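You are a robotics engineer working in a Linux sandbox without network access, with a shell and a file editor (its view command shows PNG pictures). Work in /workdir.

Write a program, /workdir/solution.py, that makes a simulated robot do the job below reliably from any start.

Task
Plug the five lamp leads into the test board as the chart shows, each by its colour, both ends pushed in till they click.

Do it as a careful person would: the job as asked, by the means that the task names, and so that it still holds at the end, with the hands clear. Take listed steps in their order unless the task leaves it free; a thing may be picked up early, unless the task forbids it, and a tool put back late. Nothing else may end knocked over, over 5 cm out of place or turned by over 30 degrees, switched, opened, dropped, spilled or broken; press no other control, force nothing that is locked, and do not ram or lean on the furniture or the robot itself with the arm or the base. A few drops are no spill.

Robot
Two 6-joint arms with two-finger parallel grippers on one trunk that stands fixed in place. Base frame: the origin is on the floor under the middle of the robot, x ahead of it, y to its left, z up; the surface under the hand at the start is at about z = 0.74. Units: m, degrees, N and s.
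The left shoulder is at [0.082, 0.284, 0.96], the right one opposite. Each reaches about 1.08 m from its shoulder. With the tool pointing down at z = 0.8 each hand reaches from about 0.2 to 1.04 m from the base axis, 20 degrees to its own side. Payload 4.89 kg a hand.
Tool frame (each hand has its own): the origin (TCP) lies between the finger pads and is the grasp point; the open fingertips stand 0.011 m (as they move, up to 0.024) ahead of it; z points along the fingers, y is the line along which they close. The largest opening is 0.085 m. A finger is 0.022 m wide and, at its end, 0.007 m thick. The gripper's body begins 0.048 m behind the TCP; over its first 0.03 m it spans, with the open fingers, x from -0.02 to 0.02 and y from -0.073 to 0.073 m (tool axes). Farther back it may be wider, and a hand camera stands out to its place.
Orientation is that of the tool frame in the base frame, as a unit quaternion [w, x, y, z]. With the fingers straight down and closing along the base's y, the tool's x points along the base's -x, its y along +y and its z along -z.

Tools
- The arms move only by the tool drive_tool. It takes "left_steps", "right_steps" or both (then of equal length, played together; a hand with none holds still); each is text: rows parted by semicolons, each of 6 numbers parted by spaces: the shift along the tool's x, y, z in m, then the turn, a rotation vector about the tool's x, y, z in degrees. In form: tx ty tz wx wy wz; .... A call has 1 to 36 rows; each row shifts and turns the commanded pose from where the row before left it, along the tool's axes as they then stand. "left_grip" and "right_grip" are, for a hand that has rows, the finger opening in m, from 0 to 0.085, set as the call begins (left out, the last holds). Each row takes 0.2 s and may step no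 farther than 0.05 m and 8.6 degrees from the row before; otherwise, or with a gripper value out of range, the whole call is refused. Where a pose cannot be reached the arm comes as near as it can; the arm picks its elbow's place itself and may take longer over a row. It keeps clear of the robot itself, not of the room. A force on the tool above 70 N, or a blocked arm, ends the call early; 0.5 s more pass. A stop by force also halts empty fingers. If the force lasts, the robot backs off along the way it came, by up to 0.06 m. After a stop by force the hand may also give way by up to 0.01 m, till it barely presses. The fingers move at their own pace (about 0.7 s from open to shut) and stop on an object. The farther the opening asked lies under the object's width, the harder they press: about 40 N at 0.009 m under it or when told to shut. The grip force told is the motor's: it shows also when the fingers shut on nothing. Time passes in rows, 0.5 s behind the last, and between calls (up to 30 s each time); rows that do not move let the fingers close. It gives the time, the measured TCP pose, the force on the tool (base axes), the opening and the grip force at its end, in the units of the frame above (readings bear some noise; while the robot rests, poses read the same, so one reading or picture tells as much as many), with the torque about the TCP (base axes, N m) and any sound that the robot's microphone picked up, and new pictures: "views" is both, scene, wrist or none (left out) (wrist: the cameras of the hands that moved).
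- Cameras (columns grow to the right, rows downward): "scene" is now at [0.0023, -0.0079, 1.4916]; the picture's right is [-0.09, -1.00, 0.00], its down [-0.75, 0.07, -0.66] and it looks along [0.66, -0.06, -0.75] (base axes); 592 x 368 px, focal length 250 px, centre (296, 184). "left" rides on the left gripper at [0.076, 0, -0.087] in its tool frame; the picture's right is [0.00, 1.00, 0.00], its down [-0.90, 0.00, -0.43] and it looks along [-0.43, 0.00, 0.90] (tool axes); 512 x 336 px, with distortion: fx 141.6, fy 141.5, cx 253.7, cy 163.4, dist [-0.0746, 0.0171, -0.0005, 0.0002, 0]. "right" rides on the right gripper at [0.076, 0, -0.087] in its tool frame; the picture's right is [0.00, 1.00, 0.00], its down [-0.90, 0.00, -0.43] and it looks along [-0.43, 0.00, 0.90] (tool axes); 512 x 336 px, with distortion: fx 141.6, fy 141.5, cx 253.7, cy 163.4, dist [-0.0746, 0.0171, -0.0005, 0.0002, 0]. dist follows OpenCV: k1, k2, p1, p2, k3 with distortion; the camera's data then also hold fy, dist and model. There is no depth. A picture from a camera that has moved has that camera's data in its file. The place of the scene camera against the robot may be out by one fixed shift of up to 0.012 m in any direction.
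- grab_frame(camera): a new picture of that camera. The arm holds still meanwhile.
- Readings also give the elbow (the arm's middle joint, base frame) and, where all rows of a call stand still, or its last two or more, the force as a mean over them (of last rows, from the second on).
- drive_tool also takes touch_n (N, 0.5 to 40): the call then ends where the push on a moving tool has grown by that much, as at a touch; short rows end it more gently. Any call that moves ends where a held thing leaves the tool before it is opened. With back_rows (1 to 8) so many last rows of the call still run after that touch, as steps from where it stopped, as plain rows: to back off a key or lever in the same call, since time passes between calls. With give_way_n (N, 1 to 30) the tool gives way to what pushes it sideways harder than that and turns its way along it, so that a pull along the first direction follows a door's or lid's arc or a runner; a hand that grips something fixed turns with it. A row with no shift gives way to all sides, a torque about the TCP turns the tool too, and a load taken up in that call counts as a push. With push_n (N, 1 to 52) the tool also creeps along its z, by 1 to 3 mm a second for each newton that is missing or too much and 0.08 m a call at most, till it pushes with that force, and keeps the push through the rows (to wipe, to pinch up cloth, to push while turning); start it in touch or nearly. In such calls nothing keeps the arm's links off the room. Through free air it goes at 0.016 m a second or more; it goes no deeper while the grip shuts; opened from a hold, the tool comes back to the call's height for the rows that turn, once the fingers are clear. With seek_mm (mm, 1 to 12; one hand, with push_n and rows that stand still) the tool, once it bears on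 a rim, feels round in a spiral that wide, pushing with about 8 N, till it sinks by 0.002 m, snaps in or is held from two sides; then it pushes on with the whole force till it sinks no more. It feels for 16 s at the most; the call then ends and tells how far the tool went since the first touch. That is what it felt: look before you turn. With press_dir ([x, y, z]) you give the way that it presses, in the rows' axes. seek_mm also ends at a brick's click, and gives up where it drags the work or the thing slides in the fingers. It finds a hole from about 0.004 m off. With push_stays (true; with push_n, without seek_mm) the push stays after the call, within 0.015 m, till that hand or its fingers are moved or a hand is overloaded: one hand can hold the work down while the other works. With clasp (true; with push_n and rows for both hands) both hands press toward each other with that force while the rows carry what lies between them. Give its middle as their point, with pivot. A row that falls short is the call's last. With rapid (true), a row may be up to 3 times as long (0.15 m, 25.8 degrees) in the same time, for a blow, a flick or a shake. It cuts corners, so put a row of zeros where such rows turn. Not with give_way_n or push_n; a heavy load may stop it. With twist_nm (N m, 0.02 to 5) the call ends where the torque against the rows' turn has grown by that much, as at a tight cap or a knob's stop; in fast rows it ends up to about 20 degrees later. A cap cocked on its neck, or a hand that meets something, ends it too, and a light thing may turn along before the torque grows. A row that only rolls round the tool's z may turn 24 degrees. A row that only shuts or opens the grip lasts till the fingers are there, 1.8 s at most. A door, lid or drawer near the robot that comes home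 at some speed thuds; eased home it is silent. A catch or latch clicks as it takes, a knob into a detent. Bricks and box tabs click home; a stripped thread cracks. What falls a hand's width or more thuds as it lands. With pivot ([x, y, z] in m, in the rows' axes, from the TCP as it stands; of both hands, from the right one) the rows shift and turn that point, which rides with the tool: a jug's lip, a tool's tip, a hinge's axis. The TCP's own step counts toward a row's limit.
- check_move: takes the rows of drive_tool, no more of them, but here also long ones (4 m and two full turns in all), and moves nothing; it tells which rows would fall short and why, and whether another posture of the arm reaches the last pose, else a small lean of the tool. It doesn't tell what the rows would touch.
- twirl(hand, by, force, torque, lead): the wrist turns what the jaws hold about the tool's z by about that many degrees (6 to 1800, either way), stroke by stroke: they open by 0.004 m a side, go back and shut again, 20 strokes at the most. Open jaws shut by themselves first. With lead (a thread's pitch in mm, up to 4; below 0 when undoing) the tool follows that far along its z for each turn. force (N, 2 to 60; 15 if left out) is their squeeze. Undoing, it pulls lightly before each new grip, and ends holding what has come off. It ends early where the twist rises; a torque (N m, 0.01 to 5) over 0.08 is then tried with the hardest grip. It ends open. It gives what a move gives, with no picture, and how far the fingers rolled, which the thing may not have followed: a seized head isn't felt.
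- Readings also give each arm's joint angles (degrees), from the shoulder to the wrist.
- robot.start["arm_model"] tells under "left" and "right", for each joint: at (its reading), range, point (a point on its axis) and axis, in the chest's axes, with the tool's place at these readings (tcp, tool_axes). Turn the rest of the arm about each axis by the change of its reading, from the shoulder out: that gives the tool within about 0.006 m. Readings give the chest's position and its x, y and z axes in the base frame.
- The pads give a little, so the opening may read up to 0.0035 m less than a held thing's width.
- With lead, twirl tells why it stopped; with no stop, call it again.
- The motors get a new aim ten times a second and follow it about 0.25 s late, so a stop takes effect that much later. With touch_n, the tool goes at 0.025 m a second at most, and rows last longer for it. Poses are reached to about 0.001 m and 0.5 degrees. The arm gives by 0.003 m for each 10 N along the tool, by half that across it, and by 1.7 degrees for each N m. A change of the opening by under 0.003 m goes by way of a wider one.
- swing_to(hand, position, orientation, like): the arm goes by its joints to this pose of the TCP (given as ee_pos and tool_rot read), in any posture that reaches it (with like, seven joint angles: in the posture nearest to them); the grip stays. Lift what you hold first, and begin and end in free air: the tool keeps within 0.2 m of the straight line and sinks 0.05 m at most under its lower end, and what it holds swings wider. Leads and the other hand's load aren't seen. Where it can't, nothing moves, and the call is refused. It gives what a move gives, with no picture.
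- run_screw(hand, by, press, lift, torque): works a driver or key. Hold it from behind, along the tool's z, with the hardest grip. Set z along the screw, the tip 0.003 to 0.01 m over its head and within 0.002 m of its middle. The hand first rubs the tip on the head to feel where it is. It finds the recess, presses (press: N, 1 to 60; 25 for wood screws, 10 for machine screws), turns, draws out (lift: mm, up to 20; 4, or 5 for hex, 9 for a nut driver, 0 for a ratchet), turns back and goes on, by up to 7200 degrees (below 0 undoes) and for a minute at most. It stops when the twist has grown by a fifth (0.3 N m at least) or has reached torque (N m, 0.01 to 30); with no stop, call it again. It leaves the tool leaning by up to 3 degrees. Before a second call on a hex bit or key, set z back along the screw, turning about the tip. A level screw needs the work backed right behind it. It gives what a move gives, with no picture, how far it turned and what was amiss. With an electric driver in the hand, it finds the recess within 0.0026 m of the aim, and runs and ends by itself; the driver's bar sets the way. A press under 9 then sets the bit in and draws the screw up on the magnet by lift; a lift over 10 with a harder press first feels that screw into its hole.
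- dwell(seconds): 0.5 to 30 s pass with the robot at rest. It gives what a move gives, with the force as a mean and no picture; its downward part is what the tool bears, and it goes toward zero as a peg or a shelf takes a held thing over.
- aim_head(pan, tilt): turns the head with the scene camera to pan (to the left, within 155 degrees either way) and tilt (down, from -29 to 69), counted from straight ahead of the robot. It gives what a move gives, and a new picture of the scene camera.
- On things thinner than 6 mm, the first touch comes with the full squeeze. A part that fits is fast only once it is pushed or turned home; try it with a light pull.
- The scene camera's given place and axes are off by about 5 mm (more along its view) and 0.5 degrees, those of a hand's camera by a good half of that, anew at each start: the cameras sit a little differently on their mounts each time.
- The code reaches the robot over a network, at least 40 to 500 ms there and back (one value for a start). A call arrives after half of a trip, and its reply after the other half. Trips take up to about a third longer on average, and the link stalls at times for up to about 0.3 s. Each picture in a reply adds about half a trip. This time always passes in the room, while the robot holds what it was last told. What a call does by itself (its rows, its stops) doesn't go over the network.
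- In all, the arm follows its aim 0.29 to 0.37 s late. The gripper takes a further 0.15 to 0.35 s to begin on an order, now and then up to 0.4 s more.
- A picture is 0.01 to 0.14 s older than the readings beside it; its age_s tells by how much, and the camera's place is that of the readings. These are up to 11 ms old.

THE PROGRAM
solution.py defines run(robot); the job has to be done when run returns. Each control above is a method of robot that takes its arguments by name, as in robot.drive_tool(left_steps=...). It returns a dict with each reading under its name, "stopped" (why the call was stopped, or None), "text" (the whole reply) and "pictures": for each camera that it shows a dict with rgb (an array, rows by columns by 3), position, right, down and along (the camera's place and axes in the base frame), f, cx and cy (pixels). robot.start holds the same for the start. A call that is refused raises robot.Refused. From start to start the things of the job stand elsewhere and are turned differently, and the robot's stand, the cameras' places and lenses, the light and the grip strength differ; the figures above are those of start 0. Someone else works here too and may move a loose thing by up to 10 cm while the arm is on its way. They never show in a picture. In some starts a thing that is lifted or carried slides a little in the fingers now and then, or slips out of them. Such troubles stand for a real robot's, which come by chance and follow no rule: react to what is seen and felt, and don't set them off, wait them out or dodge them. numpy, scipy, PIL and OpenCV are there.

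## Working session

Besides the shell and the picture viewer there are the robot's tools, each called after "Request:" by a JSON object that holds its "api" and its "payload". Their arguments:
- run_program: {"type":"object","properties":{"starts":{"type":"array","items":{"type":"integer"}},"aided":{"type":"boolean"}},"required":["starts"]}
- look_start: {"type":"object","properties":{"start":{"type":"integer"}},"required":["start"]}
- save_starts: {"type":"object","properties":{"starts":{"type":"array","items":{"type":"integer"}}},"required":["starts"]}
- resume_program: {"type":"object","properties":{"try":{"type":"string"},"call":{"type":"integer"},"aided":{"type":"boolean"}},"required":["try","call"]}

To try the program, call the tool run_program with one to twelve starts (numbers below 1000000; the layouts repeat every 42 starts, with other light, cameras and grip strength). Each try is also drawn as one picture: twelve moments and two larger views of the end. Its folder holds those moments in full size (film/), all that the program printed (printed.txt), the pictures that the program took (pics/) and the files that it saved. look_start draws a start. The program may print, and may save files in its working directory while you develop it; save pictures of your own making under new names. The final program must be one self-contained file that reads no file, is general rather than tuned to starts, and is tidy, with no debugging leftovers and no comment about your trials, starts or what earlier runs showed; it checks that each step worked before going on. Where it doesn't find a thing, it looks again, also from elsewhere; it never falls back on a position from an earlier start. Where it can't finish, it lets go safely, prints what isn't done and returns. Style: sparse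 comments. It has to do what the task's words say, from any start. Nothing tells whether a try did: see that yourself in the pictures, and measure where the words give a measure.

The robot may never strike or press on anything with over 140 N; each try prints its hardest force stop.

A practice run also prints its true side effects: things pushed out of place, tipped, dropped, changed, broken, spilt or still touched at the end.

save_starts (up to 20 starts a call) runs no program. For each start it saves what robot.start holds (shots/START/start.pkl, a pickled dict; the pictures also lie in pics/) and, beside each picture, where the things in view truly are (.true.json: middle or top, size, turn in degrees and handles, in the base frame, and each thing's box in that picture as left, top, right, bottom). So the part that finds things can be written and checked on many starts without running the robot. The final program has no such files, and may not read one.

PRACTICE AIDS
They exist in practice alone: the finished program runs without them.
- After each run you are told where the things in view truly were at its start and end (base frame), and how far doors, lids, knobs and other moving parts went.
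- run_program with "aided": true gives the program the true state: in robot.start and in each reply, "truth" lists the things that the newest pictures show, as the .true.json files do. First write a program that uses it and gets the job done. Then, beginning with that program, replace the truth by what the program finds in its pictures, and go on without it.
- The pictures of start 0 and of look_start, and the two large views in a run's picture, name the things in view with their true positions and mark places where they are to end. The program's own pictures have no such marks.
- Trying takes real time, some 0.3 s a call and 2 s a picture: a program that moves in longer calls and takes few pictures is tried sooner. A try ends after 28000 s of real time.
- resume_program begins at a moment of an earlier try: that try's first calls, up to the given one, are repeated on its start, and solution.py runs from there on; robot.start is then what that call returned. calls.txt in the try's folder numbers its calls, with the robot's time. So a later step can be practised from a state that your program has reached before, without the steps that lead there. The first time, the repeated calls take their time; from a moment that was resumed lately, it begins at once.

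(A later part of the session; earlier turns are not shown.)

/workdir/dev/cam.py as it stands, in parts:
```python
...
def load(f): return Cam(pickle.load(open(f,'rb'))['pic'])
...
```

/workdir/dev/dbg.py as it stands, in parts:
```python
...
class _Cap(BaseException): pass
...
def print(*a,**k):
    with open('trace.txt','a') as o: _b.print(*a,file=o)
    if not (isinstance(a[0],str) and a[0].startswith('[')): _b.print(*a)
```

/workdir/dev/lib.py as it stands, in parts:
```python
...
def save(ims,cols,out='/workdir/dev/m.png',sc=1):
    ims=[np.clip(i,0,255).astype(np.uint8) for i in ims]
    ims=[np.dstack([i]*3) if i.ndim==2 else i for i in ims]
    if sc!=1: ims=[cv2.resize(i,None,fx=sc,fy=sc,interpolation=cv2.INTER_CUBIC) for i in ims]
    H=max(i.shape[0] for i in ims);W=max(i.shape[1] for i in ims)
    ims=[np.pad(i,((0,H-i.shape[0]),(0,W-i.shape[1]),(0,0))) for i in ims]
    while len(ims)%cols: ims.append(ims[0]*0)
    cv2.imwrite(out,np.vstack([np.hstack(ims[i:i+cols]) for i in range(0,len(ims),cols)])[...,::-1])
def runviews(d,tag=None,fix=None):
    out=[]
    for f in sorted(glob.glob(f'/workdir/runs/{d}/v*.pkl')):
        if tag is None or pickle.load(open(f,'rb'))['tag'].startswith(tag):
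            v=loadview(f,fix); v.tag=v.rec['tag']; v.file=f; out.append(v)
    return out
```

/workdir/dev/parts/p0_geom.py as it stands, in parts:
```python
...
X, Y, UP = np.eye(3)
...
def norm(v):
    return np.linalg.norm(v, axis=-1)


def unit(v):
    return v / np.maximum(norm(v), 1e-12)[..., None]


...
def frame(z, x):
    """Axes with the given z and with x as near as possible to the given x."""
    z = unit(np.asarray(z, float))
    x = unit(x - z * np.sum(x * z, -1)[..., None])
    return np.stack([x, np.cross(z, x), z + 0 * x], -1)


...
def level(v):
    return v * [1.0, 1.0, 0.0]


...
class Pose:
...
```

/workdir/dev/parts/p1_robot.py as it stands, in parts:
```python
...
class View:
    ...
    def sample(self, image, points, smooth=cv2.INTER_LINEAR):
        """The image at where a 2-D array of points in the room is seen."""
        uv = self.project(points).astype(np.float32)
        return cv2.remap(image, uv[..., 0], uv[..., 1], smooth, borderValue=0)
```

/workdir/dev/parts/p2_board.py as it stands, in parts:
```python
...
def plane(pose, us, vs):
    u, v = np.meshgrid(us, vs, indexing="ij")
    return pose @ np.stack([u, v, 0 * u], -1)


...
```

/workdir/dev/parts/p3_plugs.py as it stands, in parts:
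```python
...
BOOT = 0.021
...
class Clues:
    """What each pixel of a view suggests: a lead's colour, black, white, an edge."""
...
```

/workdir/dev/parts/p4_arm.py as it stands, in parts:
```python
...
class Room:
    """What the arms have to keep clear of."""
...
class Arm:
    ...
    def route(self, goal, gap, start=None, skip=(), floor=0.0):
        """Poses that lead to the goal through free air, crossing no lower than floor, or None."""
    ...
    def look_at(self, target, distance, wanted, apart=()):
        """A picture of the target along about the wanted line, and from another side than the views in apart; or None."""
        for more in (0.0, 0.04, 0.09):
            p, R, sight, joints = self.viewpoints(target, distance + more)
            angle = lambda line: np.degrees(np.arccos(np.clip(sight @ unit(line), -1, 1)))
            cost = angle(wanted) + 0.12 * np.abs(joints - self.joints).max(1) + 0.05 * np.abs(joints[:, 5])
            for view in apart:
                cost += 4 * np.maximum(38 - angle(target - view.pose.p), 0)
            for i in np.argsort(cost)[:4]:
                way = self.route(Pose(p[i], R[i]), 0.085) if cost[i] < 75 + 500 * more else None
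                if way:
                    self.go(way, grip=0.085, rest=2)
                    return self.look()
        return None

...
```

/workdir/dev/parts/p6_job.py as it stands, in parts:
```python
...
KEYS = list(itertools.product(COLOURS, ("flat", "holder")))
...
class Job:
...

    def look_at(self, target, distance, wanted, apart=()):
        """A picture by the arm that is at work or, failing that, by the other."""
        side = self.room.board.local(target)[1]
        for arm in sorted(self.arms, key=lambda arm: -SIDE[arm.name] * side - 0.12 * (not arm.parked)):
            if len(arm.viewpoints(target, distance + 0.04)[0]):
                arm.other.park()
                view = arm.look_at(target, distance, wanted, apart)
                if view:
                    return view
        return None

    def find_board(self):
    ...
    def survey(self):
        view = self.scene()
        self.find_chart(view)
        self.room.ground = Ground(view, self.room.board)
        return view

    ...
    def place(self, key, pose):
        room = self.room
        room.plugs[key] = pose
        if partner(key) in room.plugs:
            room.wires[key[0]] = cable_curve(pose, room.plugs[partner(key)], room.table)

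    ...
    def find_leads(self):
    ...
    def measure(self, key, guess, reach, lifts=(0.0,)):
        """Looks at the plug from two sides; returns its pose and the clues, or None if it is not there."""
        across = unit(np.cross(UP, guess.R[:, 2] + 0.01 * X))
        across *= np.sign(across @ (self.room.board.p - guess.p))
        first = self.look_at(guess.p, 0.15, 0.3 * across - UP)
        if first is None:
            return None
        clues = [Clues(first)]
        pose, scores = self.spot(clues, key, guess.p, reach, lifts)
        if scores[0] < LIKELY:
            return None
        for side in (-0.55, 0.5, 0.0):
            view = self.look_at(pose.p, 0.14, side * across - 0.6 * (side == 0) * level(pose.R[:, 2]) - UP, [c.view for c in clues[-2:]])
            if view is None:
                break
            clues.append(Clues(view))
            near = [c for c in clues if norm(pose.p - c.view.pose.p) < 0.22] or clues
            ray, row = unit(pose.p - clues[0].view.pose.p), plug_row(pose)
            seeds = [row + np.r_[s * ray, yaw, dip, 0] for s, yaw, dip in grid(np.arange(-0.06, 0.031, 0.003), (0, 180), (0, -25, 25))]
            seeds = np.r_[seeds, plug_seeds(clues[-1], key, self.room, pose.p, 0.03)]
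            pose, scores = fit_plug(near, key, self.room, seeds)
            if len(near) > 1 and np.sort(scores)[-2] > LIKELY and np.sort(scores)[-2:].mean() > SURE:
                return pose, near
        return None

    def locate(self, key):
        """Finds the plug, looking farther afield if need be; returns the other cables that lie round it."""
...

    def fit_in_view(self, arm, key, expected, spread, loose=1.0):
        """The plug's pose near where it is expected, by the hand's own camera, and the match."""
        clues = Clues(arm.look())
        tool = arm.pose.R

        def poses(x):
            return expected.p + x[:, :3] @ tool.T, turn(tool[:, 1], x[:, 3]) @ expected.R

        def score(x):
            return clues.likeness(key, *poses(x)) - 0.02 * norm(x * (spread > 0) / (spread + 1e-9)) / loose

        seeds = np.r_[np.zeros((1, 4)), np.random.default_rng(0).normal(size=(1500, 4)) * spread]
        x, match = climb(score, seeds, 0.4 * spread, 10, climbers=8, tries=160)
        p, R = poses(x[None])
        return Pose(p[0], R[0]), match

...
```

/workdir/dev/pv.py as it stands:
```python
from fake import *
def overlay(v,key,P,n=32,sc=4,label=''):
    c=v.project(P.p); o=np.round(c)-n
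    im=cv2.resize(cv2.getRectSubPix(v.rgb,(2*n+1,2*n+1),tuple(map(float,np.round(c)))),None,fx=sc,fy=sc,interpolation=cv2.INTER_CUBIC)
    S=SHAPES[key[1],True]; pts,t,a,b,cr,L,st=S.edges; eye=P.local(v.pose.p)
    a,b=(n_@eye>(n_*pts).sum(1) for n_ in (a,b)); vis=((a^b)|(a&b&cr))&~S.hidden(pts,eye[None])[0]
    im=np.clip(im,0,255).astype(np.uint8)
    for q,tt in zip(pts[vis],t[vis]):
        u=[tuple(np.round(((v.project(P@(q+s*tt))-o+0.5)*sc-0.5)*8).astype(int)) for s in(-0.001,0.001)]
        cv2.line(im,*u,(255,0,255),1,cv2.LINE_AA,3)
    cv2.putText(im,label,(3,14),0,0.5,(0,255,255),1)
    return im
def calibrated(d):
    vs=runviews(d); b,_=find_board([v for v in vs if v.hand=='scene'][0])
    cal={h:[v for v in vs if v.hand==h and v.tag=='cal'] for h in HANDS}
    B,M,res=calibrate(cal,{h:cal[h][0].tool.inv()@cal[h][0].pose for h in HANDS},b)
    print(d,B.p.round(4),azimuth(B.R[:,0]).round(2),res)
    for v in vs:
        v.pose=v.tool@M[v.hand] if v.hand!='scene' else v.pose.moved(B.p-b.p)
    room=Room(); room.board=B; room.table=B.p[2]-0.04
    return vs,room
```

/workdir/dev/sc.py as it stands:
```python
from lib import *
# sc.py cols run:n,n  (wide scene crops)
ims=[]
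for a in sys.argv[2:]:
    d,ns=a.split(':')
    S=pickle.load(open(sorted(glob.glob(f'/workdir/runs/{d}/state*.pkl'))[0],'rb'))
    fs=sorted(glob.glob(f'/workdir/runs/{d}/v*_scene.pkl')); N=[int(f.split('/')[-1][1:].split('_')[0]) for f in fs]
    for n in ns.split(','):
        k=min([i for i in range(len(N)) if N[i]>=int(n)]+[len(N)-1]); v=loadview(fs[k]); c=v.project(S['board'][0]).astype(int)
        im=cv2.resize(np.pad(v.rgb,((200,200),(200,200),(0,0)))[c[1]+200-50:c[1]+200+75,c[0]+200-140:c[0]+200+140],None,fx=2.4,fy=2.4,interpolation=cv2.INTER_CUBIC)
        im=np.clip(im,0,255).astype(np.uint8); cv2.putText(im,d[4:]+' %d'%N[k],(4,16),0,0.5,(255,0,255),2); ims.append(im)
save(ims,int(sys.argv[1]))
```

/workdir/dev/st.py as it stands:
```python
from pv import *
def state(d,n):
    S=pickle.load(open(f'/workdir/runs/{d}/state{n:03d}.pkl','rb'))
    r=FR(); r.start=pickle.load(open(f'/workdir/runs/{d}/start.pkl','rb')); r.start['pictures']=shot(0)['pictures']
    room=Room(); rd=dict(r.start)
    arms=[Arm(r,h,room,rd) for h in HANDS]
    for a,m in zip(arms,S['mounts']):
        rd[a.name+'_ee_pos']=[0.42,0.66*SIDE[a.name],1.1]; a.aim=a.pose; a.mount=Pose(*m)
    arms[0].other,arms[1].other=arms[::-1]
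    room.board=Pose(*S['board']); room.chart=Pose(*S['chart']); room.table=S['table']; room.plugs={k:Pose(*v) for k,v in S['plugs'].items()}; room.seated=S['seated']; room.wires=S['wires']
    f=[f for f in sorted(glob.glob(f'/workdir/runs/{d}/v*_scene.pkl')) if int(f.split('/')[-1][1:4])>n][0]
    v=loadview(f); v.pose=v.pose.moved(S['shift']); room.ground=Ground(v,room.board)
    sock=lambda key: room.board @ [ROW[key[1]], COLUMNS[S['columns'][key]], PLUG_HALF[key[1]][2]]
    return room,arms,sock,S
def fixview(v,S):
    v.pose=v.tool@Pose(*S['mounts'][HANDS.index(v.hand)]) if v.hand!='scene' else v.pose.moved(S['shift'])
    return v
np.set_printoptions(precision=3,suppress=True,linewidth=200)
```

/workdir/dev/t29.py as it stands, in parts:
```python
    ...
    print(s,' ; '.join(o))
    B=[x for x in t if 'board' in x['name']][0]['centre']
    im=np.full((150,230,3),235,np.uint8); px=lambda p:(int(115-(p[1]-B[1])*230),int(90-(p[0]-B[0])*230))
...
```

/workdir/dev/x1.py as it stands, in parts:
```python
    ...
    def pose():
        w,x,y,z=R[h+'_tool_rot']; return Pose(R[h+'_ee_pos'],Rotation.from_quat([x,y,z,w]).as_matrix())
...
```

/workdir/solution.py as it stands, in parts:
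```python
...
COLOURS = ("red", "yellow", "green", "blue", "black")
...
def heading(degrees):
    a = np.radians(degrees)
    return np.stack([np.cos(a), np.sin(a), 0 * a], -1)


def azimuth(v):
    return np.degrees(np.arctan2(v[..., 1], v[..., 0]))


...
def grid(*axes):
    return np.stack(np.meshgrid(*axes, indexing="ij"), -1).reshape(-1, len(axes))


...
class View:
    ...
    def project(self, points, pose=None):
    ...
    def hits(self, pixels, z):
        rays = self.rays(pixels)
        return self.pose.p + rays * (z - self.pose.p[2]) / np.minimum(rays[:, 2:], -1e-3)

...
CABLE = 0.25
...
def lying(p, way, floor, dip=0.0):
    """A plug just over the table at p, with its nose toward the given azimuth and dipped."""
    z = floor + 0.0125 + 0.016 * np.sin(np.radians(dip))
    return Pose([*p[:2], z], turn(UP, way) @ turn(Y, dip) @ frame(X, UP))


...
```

View /workdir/dev/m.png

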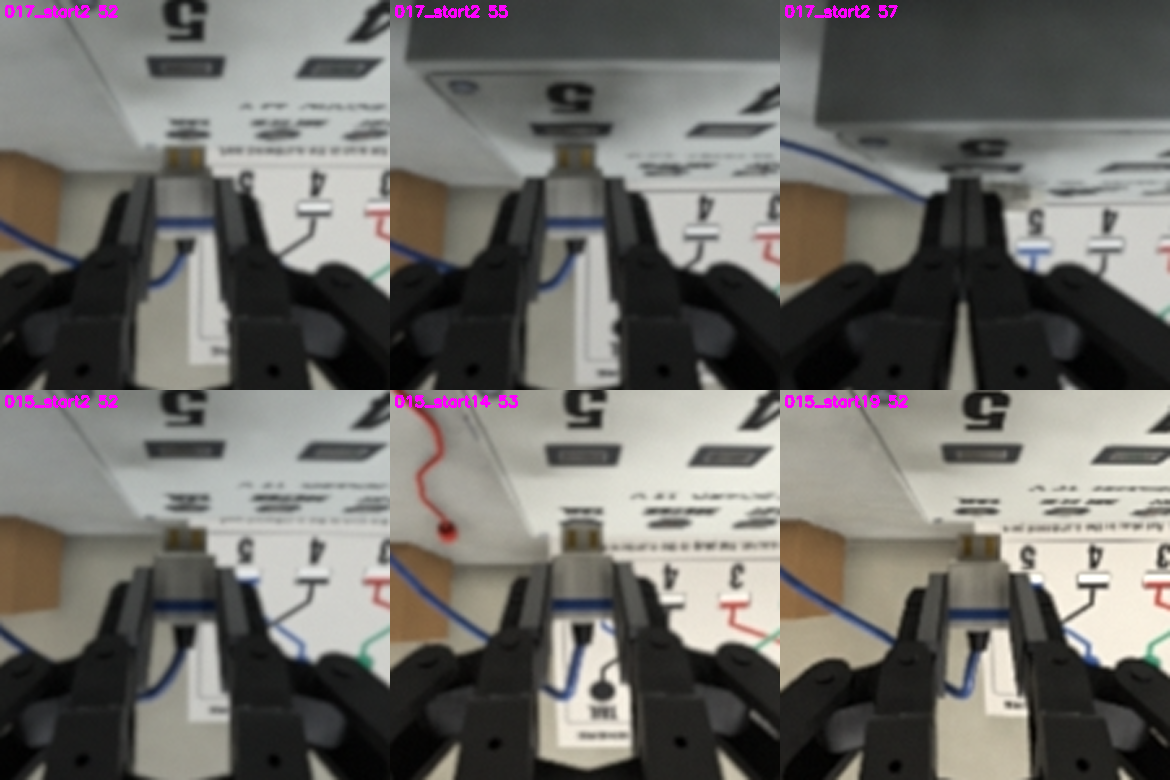

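```bash
cd /workdir/dev; python - <<'EOF'
import json
t=json.load(open('/workdir/shots/0/pics/000_scene.true.json')); t=t if isinstance(t,list) else t.get('things',t)
print([x['name'] for x in t])
EOF
sed -i "s/B=\[x for x in t if 'board' in x\['name'\]\]\[0\]\['centre'\]/B=np.mean([x['centre'] for x in t if 'socket' in x['name']] or [[0.74,0,0]],0)/" t29.py; python t29.py | grep '/'
```

```text
['red lamp lead', 'red holder plug', 'red banded flat plug', 'yellow lamp lead', 'yellow holder plug', 'yellow banded flat plug', 'green lamp lead', 'green holder plug', 'green banded flat plug', 'blue lamp lead', 'blue holder plug', 'blue banded flat plug', 'black lamp lead', 'black holder plug', 'black banded flat plug', 'dust boot']
1 red(0.44,z10)/blue(-0.05,z10) d10 ; green(0.48,z10)/black(0.74,z10) d0
2 green(0.18,z10)/black(0.58,z10) d1
3 yellow(0.42,z10)/black(0.90,z10) d1
4 green(0.78,z10)/black(1.04,z10) d1
5 red(1.05,z10)/blue(0.80,z10) d16 ; green(0.23,z20)/black(0.03,z10) d1
6 red(0.63,z10)/blue(0.39,z10) d1 ; green(0.48,z10)/black(0.24,z10) d0
7 yellow(1.05,z10)/black(0.68,z10) d7
8 green(0.56,z10)/black(0.90,z10) d1
9 yellow(0.56,z17)/black(1.05,z18) d5
10 yellow(0.13,z10)/black(0.31,z10) d1
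12 green(0.90,z10)/black(0.65,z10) d0
13 yellow(0.46,z10)/black(0.57,z10) d1
15 green(-0.05,z10)/black(0.21,z10) d11
16 green(0.99,z10)/black(0.73,z23) d1
17 yellow(0.86,z10)/black(1.05,z10) d15
18 red(0.40,z10)/blue(0.68,z10) d1 ; green(0.75,z10)/black(0.94,z10) d1
19 green(0.75,z24)/black(1.01,z10) d1
20 red(-0.05,z10)/blue(0.17,z10) d11
21 red(0.50,z10)/blue(0.59,z10) d1
22 red(0.70,z10)/blue(1.05,z10) d8 ; green(1.05,z10)/black(0.71,z10) d7
23 yellow(0.22,z10)/black(0.53,z10) d1
24 green(0.49,z10)/black(0.81,z10) d0
27 green(0.31,z10)/black(0.51,z10) d1
29 red(-0.03,z10)/blue(0.27,z10) d0 ; green(0.33,z10)/black(0.63,z10) d0
32 green(0.53,z10)/black(0.75,z11) d1
34 yellow(0.37,z10)/black(0.59,z11) d1
38 yellow(0.35,z10)/black(0.79,z10) d0
39 green(0.54,z21)/black(1.02,z10) d0
40 yellow(0.58,z10)/black(0.47,z10) d1
41 yellow(0.49,z23)/black(0.05,z10) d1
```

View /workdir/dev/m.png

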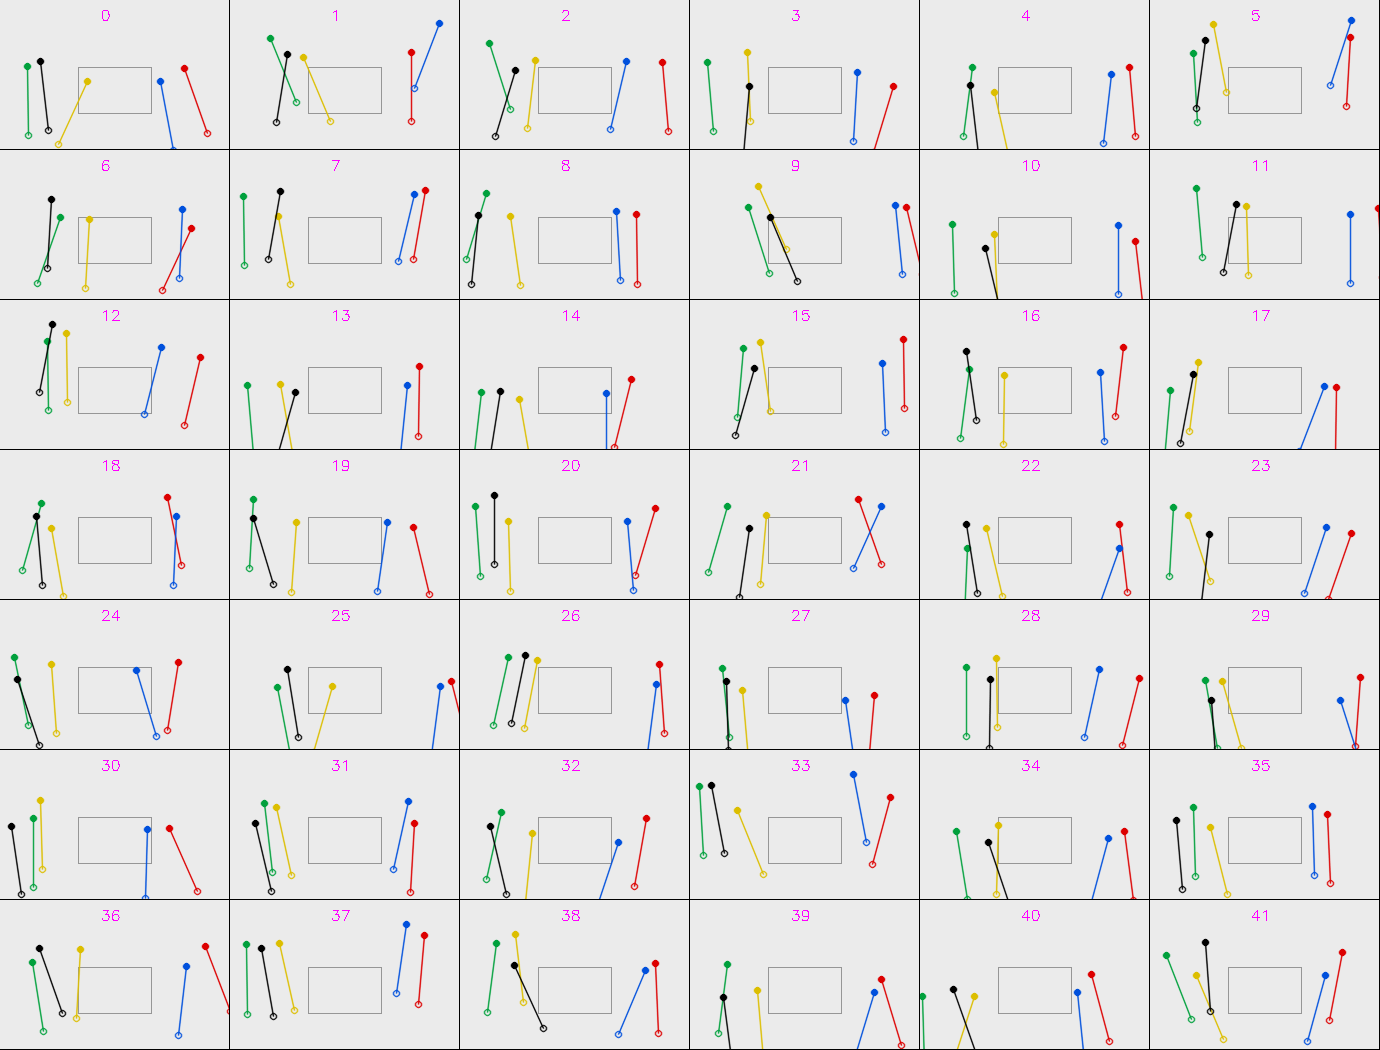

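```bash
cd /workdir/dev; for s in 2 5 41; do grep -E "PLAN|Setback" ../runs/015_start$s/trace.txt | cut -c1-150 | sed -n 3,7p; echo; done; python sc.py 3 015_start2:90,115,142 015_start5:91,127,150 015_start41:82,110,135
```

```text
[94 284 672 68] PLAN black flat at [-0.187  0.375 -0.032] [ 162.    2. -360.] err [-0.7  0.6 -0.9] left roll 0 slant 35 cam 1 c0 lean 180 trail -110.0
[120 357 855 76] PLAN black holder at [-0.052 -0.269 -0.022] [-103.   36.   -0.] err [ 0.1 -0.8 -0. ] right roll 0 slant 35 cam 1 c0 lean -60 trail No
[168 483 1149 106] PLAN green flat at [-0.138 -0.011 -0.029] [-104.   18. -357.] err [ 0.6  0.  -0.5] left roll 0 slant 45 cam 1 c0 lean 180 trail 90.
[193 555 1304 113] PLAN green holder at [ 0.028  0.216 -0.028] [111.  17.   0.] err [ 0.1 -0.3 -1. ] left roll 0 slant 40 cam 1 c0 lean 60 trail None 
[223 635 1493 119] PLAN yellow flat at [-0.156  0.232 -0.033] [ 166.    0. -360.] err [ 0.1  0.  -0.5] left roll 0 slant 40 cam 1 c0 lean 180 trail 90

Setback: the blue holder plug is not where it was.
[73 229 526 65] PLAN blue holder at [ 0.002 -0.323 -0.028] [-108.   11. -360.] err [ 0.1 -0.4 -1. ] right roll 0 slant 35 cam 1 c0 lean -75 trail None
[105 322 731 84] PLAN black flat at [-0.118  0.378 -0.032] [171.  -0.  -0.] err [-0.4 -0.2 -1. ] left roll 0 slant 35 cam 1 c0 lean -180 trail -120.0 
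[133 400 964 97] PLAN black holder at [-0.075 -0.245 -0.028] [-134.   14. -360.] err [ 0.8 -0.4 -0.3] right roll 0 slant 40 cam 1 c0 lean -75 trail No
Setback: the right arm was stopped: stopped in row 4 (right hand): the force on the tool changed by as much as was asked; the commanded pose now lies 

[88 286 649 70] PLAN black flat at [-0.03   0.218 -0.033] [-173.    0. -360.] err [-0.2 -0.6 -1. ] left roll 0 slant 40 cam 1 c0 lean -180 trail -110.
Setback: the black flat plug is not where it was.
[98 322 722 85] PLAN black flat at [-0.03   0.218 -0.033] [-176.    0.   -0.] err [-0.2 -0.6 -1.1] left roll 0 slant 55 cam 1 c0 lean -180 trail -110.
[124 408 963 94] PLAN black holder at [-0.044 -0.237 -0.027] [-135.   15. -360.] err [ 0.4  0.4 -0.5] right roll 0 slant 35 cam 1 c0 lean -45 trail No
Setback: the black holder plug is not where it was.
```

View /workdir/dev/m.png

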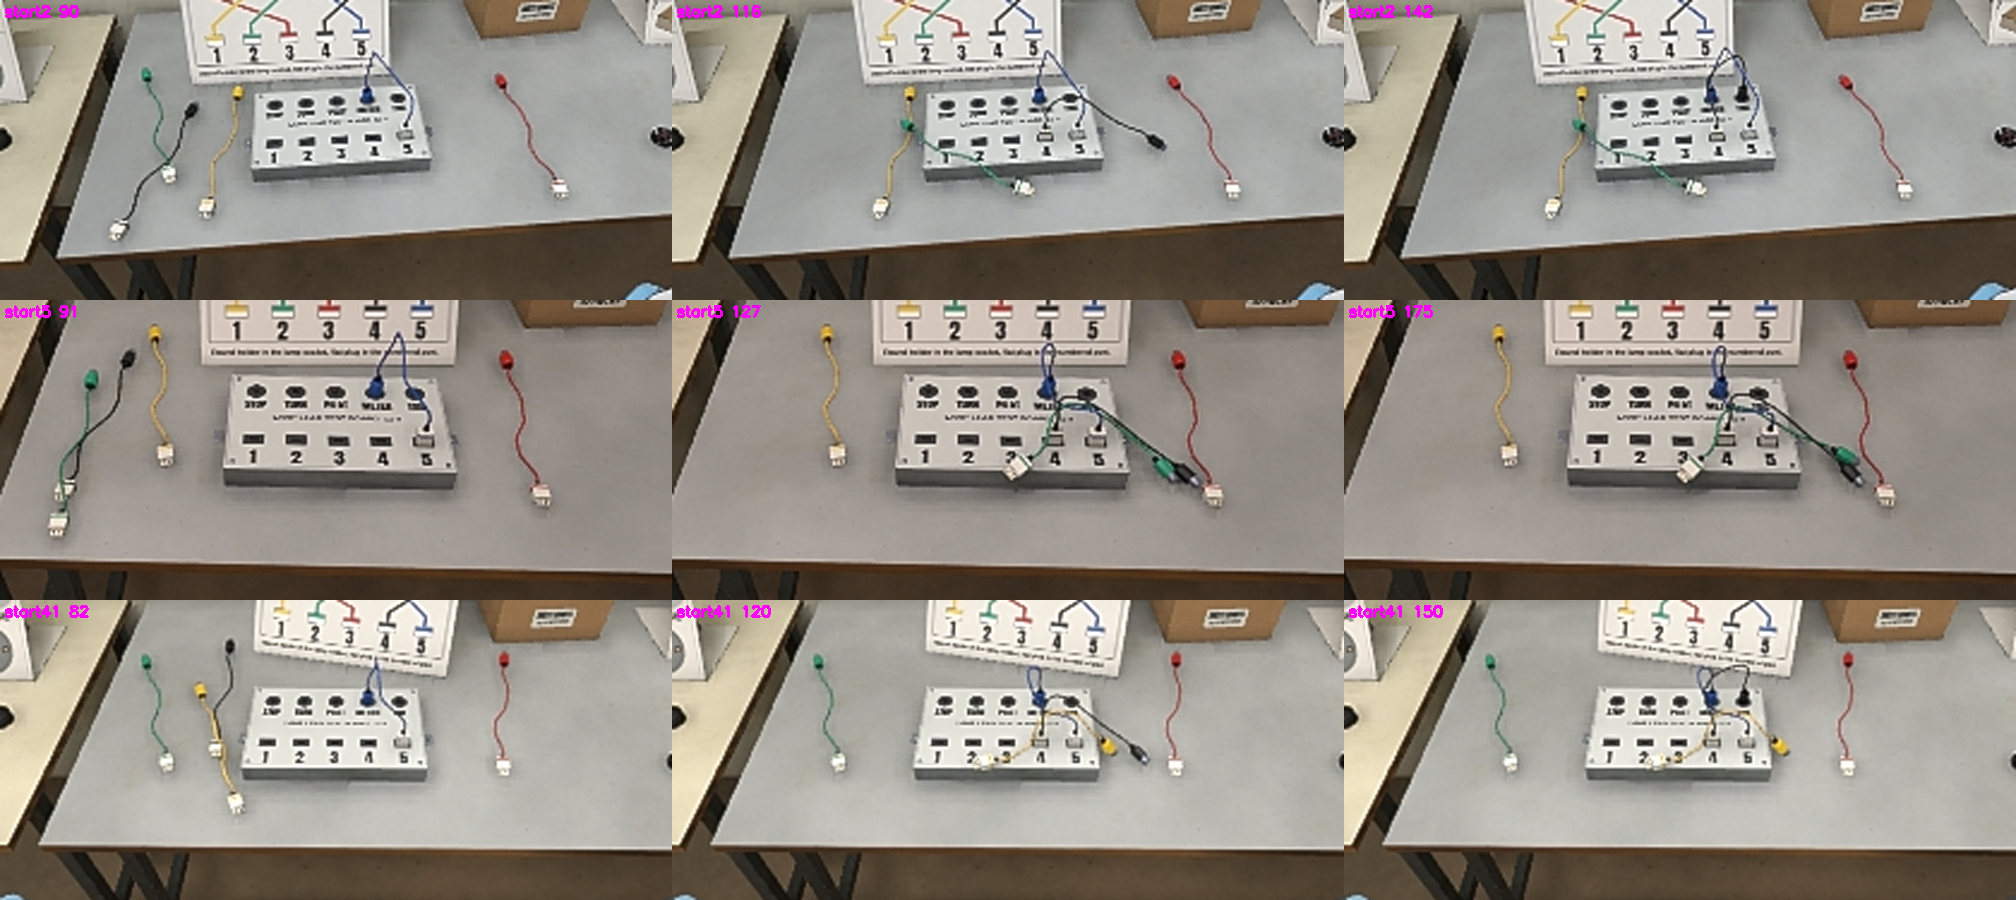

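```bash
cd /workdir/dev; cat > t30.py <<'EOF'
from st import *
ims=[]
for s,a,b in ((1,'green','black'),(2,'green','black'),(6,'green','black'),(6,'red','blue'),(12,'green','black'),(29,'green','black'),(29,'red','blue'),(40,'yellow','black'),(9,'yellow','black'),(19,'green','black'),(39,'green','black'),(5,'green','black'),(41,'yellow','black'),(1,'red','blue')):
    d=f'015_start{s}'; S=pickle.load(open(sorted(glob.glob(f'/workdir/runs/{d}/state*.pkl'))[0],'rb'))
    P=S['plugs']; f,h=P[b,'flat'][0],P[b,'holder'][0]
    V=[fixview(v,S) for v in runviews(d,'survey')]
    mid=(f+h)/2; ax=unit(level(h-f))
    pts=plane(Pose([*mid[:2],S['table']+0.003],frame(UP,ax)),np.arange(0.18,-0.18,-0.0006),np.arange(0.04,-0.04,-0.0006))
    W=np.array([v.sample(v.free,pts)/norm(pts-v.pose.p)**2 for v in V]); I=np.array([v.sample(v.rgb,pts,cv2.INTER_CUBIC) for v in V])
    k=W.argmax(0); im=np.take_along_axis(I,k[None,...,None],0)[0]; im=np.clip(im,0,255).astype(np.uint8).copy()
    cv2.putText(im,str(s),(4,16),0,0.6,(255,0,255),2); ims.append(im)
save(ims,14)
EOF
python t30.py
```

```text
(no output)
```

View /workdir/dev/m.png

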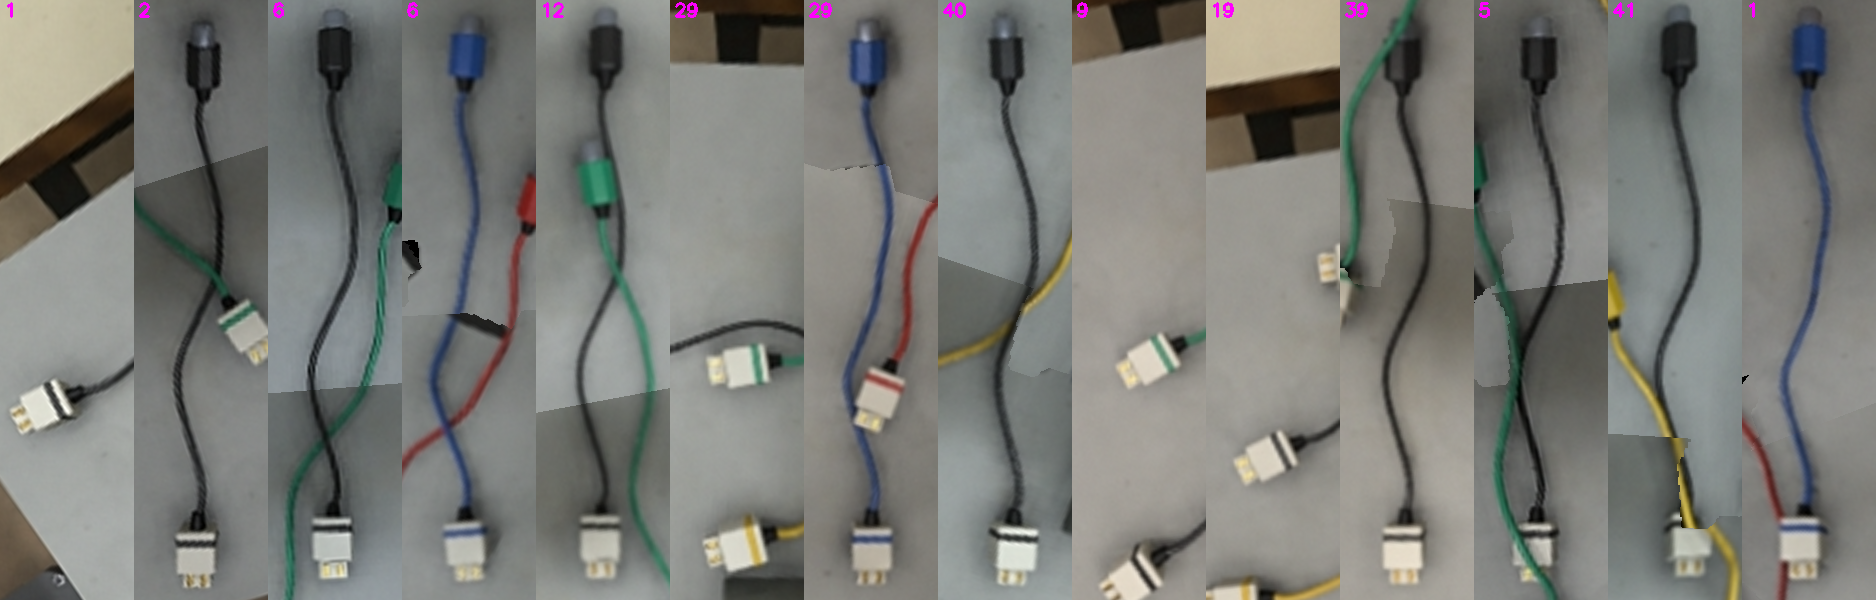

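```bash
cd /workdir/runs; for s in 1 2 12 14 19 39 40 41 29 5 6 9; do echo -n "$s: "; grep -E "^Setback|MOVE|not home|While" 015_start$s/trace.txt | sed -E 's/.*PLAN (\w+) (\w+).*MOVE.*/MOVE \1 \2/; s/Setback: (the )?//; s/ plug//; s/: stopped in.*//' | tr '\n' ';' | cut -c1-420; echo; done; sed -n '/^class Ground/,$p' ../dev/parts/p2_board.py
```

```text
1: MOVE red holder;The green holder is not home.;

2: yellow holder did not click in.;yellow holder is not where it was.;right arm was stopped;

12: black holder did not click in.;MOVE yellow flat;red holder did not click in.;The black holder is not home.;The green holder is not home.;

14: blue holder has slid too far in the fingers.;

19: black flat slipped out of the fingers.;black holder has slid too far in the fingers.;yellow holder has slid too far in the fingers.;yellow holder has slid too far in the fingers.;

39: MOVE blue flat;

40: blue holder is not where it was.;green holder did not click in.;yellow holder did not click in.;yellow holder has slid too far in the fingers.;

41: black flat is not where it was.;black holder is not where it was.;

29: black holder is not where it was.;MOVE yellow holder;The blue holder is not home.;blue holder did not click in.;blue holder is not where it was.;blue holder was not found.;blue holder did not click in.;The blue flat is not home.;blue flat is held askew.;blue flat is not where it was.;

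5: blue holder is not where it was.;right arm was stopped;black holder slipped out of the fingers.;no way to take the green lead.;grip on the green holder is 0 mm wide.;grip on the green holder is 0 mm wide.;green holder was not found.;green holder was not found.;green holder is not where it was.;green holder was not found.;no way to take the green lead.;

6: red holder slipped out of the fingers.;The green holder is not home.;green holder did not click in.;grip on the green holder is 10 mm wide.;green holder was not found.;green holder was not found.;green holder was not found.;

9: green flat slipped out of the fingers.;The green holder is not home.;The yellow holder is not home.;yellow holder did not click in.;yellow holder is not where it was.;yellow holder was not found.;yellow holder was not found.;yellow holder was not found.;yellow holder was not found.;

class Ground:
    """Where the table is bare, from a picture with the arms out of the way."""

    STEP = 0.005

    def __init__(self, view, board):
        self.origin = board @ Pose([-0.4, -0.8, -BOARD_HEIGHT], np.eye(3))
        us, vs = np.arange(0, 0.8, self.STEP), np.arange(0, 1.6, self.STEP)
        points = plane(self.origin, us, vs)
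        rgb, (u, v, _) = view.sample(view.rgb, points) + 1, board.local(points).transpose(2, 0, 1)
        grey = rgb.mean(2)
        tint = cv2.GaussianBlur(rgb / grey[..., None], (0, 0), 0.8)
        sample = (np.abs(u + BOARD_HALF[0] + 0.05) < 0.025) & (np.abs(v) < BOARD_HALF[1])
        like = (norm(tint - np.median(tint[sample], 0)) < 0.09) & (np.abs(np.log(grey / np.median(grey[sample]))) < 0.5)
        labels = ndi.label(ndi.binary_opening(ndi.binary_closing(like, iterations=3), iterations=3))[0]
        table = ndi.binary_fill_holes((labels == np.bincount(labels[sample]).argmax()) | (np.abs(u) < 0.15) & (np.abs(v) < 0.2))
        bare = like & (np.abs(np.log(grey / ndi.median_filter(grey, 13))) < 0.15)
        edge = np.clip(1 - ndi.distance_transform_edt(table) * self.STEP / 0.06, 0, 1)
        self.map = ndi.gaussian_filter(1.0 - bare, 0.018 / self.STEP) + 3 * edge

    def clutter(self, points):
        """0 on open table, about 0.2 among cables, over 1 near the table's edge."""
        return ndi.map_coordinates(self.map, np.moveaxis(self.origin.local(points)[..., :2], -1, 0) / self.STEP, order=1, cval=4.0)
```

```bash
cd /workdir/dev; cp -r parts parts_015; cat >> parts/p3_plugs.py <<'EOF'


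def follow_cable(clues, colour, plug, room):
    """A loose lead's course, millimetre by millimetre from the boot of a plug to its other plug, as the view shows it on the table."""
    view, step, bends = clues.view, 0.006, np.array([-26, -14, -6, 0, 6, 14, 26])
    paint = clues.paint[colour] * view.free + 0.4 * (1 - view.free)
    neck, boot = view.hits(view.project(plug @ [[0, 0, -0.012], [0, 0, -BOOT]]), room.table + 0.004)
    courses, ways, scores = boot[None, None], azimuth(boot - neck)[None], np.zeros(1)
    for i in range(48):
        parent, bend = np.repeat(np.arange(len(ways)), len(bends)), np.tile(bends, len(ways))
        ways = ways[parent] + bend
        ends, across = courses[parent, -1] + step * heading(ways), 0.006 * heading(ways + 90)
        middle, end, left, right = view.sample(paint, np.array([(ends + courses[parent, -1]) / 2, ends, ends + across, ends - across]))
        scores = scores[parent] + (middle + end) / 2 - 0.35 * (left + right) * (i * step < CABLE) - 0.0007 * bend ** 2
        order = np.argsort(-scores)
        cells = np.round(np.c_[ends[:, :2] / 0.001, ways / 6])[order]
        keep = order[np.sort(np.unique(cells, axis=0, return_index=True)[1])[:400]]
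        courses, ways, scores = np.concatenate([courses[parent[keep]], ends[keep, None]], 1), ways[keep], scores[keep]
    return np.concatenate([np.linspace(a, b, 6, endpoint=False) for a, b in zip(courses[0], courses[0, 1:])])


def lead_on_top(clues, colour, course, room):
    """The colour of a loose lead that lies on the flat plug of this one, or hides its course, if any."""
    view, plug = clues.view, room.plugs[colour, "flat"]
    read = lambda image, points: view.sample(image * view.free, points[None])[0]
    hidden = (read(cv2.dilate(clues.paint[colour], np.ones((2, 2))), course) < 0.4) & (read(view.free, course) > 0.9)
    top = plug.p + 0.0075 * UP + grid(np.arange(-0.008, 0.0081, 0.002), np.arange(-0.009, 0.011, 0.002)) @ [unit(np.cross(UP, plug.R[:, 2])), plug.R[:, 2]]
    counts = {}
    for other in COLOURS:
        if other != colour and not {(other, "flat"), (other, "holder")} <= room.seated:
            there = read(clues.paint[other], course) > 0.5
            if other == "black":
                there[:4] = there[235:] = False
            if (other, "flat") in room.plugs:
                there |= (norm(level(course - room.plugs[other, "flat"].p)) < 0.025) & (read(clues.white, course) > 0.3)
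            counts[other] = (hidden & there).sum() + (read(clues.paint[other], top) > 0.5).sum() / 2
    TRACE("on top", colour, counts, hidden.mean(), read(view.free, course).mean())
    return max((other for other in counts if counts[other] >= 2), key=counts.get, default=None)
EOF
python - <<'EOF'
import re
p='/workdir/dev/parts/p4_arm.py'; s=open(p).read()
s=s.replace('''    def look_at(self, target, distance, wanted, apart=()):
        """A picture of the target along about the wanted line, and from another side than the views in apart; or None."""''','''    def look_at(self, target, distance, wanted, apart=(), wide=None):
        """A picture of the target along about the wanted line, from another side than the views in apart and with wide running across it; or None."""''')
s=s.replace('''            for i in np.argsort(cost)[:4]:
                way = self.route(Pose(p[i], R[i]), 0.085)''','''            if wide is not None:
                cost += 40 * norm(np.cross(R[..., 1], wide))
            for i in np.argsort(cost)[:4]:
                way = self.route(Pose(p[i], R[i]), 0.085)''')
open(p,'w').write(s)
p='/workdir/dev/parts/p6_job.py'; s=open(p).read()
s=s.replace('''    def look_at(self, target, distance, wanted, apart=()):''','''    def look_at(self, target, distance, wanted, **wishes):''')
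s=s.replace("view = arm.look_at(target, distance, wanted, apart)","view = arm.look_at(target, distance, wanted, **wishes)")
s=s.replace("- UP, [c.view for c in clues[-2:]])","- UP, apart=[c.view for c in clues[-2:]])")
s=s.replace('''    def fit_in_view(self''','''    def look_along(self, colour):
        """Follows a loose lead from its flat plug to its holder; returns the colour of a lead that lies on it, if any."""
        room = self.room
        plug, far = room.plugs[colour, "flat"], room.plugs[colour, "holder"].p
        way = unit(unit(level(far - plug.p)) - 1.5 * level(plug.R[:, 2]))
        view = self.look_at(plug.p + 0.13 * way, 0.18, -UP, wide=way)
        if view is None:
            return None
        clues = Clues(view)
        course = follow_cable(clues, colour, plug, room)
        if view.sample(clues.paint[colour] * view.free, course[None, -100:]).mean() > 0.5 and norm(level(course[-12] - far)) > 0.03:
            self.place((colour, "holder"), lying(course[-12], azimuth(course[-1] - course[-25]), room.table))
        return lead_on_top(clues, colour, course, room)

    def fit_in_view(self''')
open(p,'w').write(s)
EOF
cat > x3.py <<'EOF'
def _w(self):
    self.find_board(); self.survey(); self.find_leads()
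    self.columns={k:0 for k in KEYS}; out=[]
    for c in ('blue','red','black','green','yellow'):
        try:
            self.locate((c,'flat')); self.robot.tag='along_'+c
            before={k:(v.p,v.R) for k,v in self.room.plugs.items()}
            top=self.look_along(c); out.append('%s<%s'%(c,top)) if top else 0
            r=self.room
            pickle.dump(dict(n=self.robot._n,c=c,board=(r.board.p,r.board.R),table=r.table,plugs=before,shift=self.scene_shift,mounts=[(a.mount.p,a.mount.R) for a in self.arms]),open('state%03d.pkl'%self.robot._n,'wb'))
        except Setback as e: print(c,e)
    print(out); raise _Cap()
Job.work=_w
EOF
cat parts/p*.py rec.py dbg.py x3.py > ../solution.py; python -c "import ast;ast.parse(open('/workdir/solution.py').read())"; cat > t31.py <<'EOF'
from st import *
def TRACE(*a): print(*a)
import lib; lib.TRACE=TRACE
ims=[]
for s,c in ((2,'black'),(6,'black'),(12,'black'),(5,'black'),(41,'black'),(40,'black'),(6,'blue'),(2,'green')):
    d=f'015_start{s}'; S=pickle.load(open(sorted(glob.glob(f'/workdir/runs/{d}/state*.pkl'))[0],'rb'))
    room=Room(); room.board=Pose(*S['board']); room.table=S['table']; room.plugs={k:Pose(*v) for k,v in S['plugs'].items()}
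    V=[fixview(v,S) for v in runviews(d,'survey')]; P=room.plugs[c,'flat']; v=min(V,key=lambda v:norm(v.pose.p-P.p))
    t=time.time(); cl=Clues(v); co=follow_cable(cl,c,P,room); print(s,lead_on_top(cl,c,co,room),time.time()-t)
    im=cv2.resize(np.clip(v.rgb,0,255).astype(np.uint8),None,fx=1,fy=1)
    for q in v.project(co[::6]): cv2.circle(im,tuple(np.round(q).astype(int)),1,(255,0,255),-1)
    ims.append(im)
save(ims,3)
EOF
python t31.py
```

```text
on top black {'red': np.float64(0.0), 'yellow': np.float64(0.0), 'green': np.float64(6.0), 'blue': np.float64(0.0)} 0.020833333333333332 1.0
2 green 0.44809627532958984
on top black {'red': np.float64(0.0), 'yellow': np.float64(0.0), 'green': np.float64(0.0), 'blue': np.float64(0.0)} 0.0 0.49239096
6 None 0.5606167316436768
on top black {'red': np.float64(0.0), 'yellow': np.float64(0.0), 'green': np.float64(0.0), 'blue': np.float64(0.0)} 0.0 0.44856772
12 None 0.416431188583374
on top black {'red': np.float64(0.0), 'yellow': np.float64(0.0), 'green': np.float64(11.0), 'blue': np.float64(0.0)} 0.0 0.71473527
5 green 0.4071056842803955
on top black {'red': np.float64(0.0), 'yellow': np.float64(11.0), 'green': np.float64(0.0), 'blue': np.float64(0.0)} 0.03819444444444445 0.3536309
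41 yellow 0.39244818687438965
on top black {'red': np.float64(0.0), 'yellow': np.float64(0.0), 'green': np.float64(0.0), 'blue': np.float64(0.0)} 0.0 0.73913574
40 None 0.4007589817047119
on top blue {'red': np.float64(0.0), 'yellow': np.float64(0.0), 'green': np.float64(0.0), 'black': np.float64(6.0)} 0.034722222222222224 0.43988717
6 black 0.41202855110168457
on top green {'red': np.float64(0.0), 'yellow': np.float64(0.0), 'blue': np.float64(0.0), 'black': np.float64(0.0)} 0.0 0.5527344
2 None 0.39675068855285645
```

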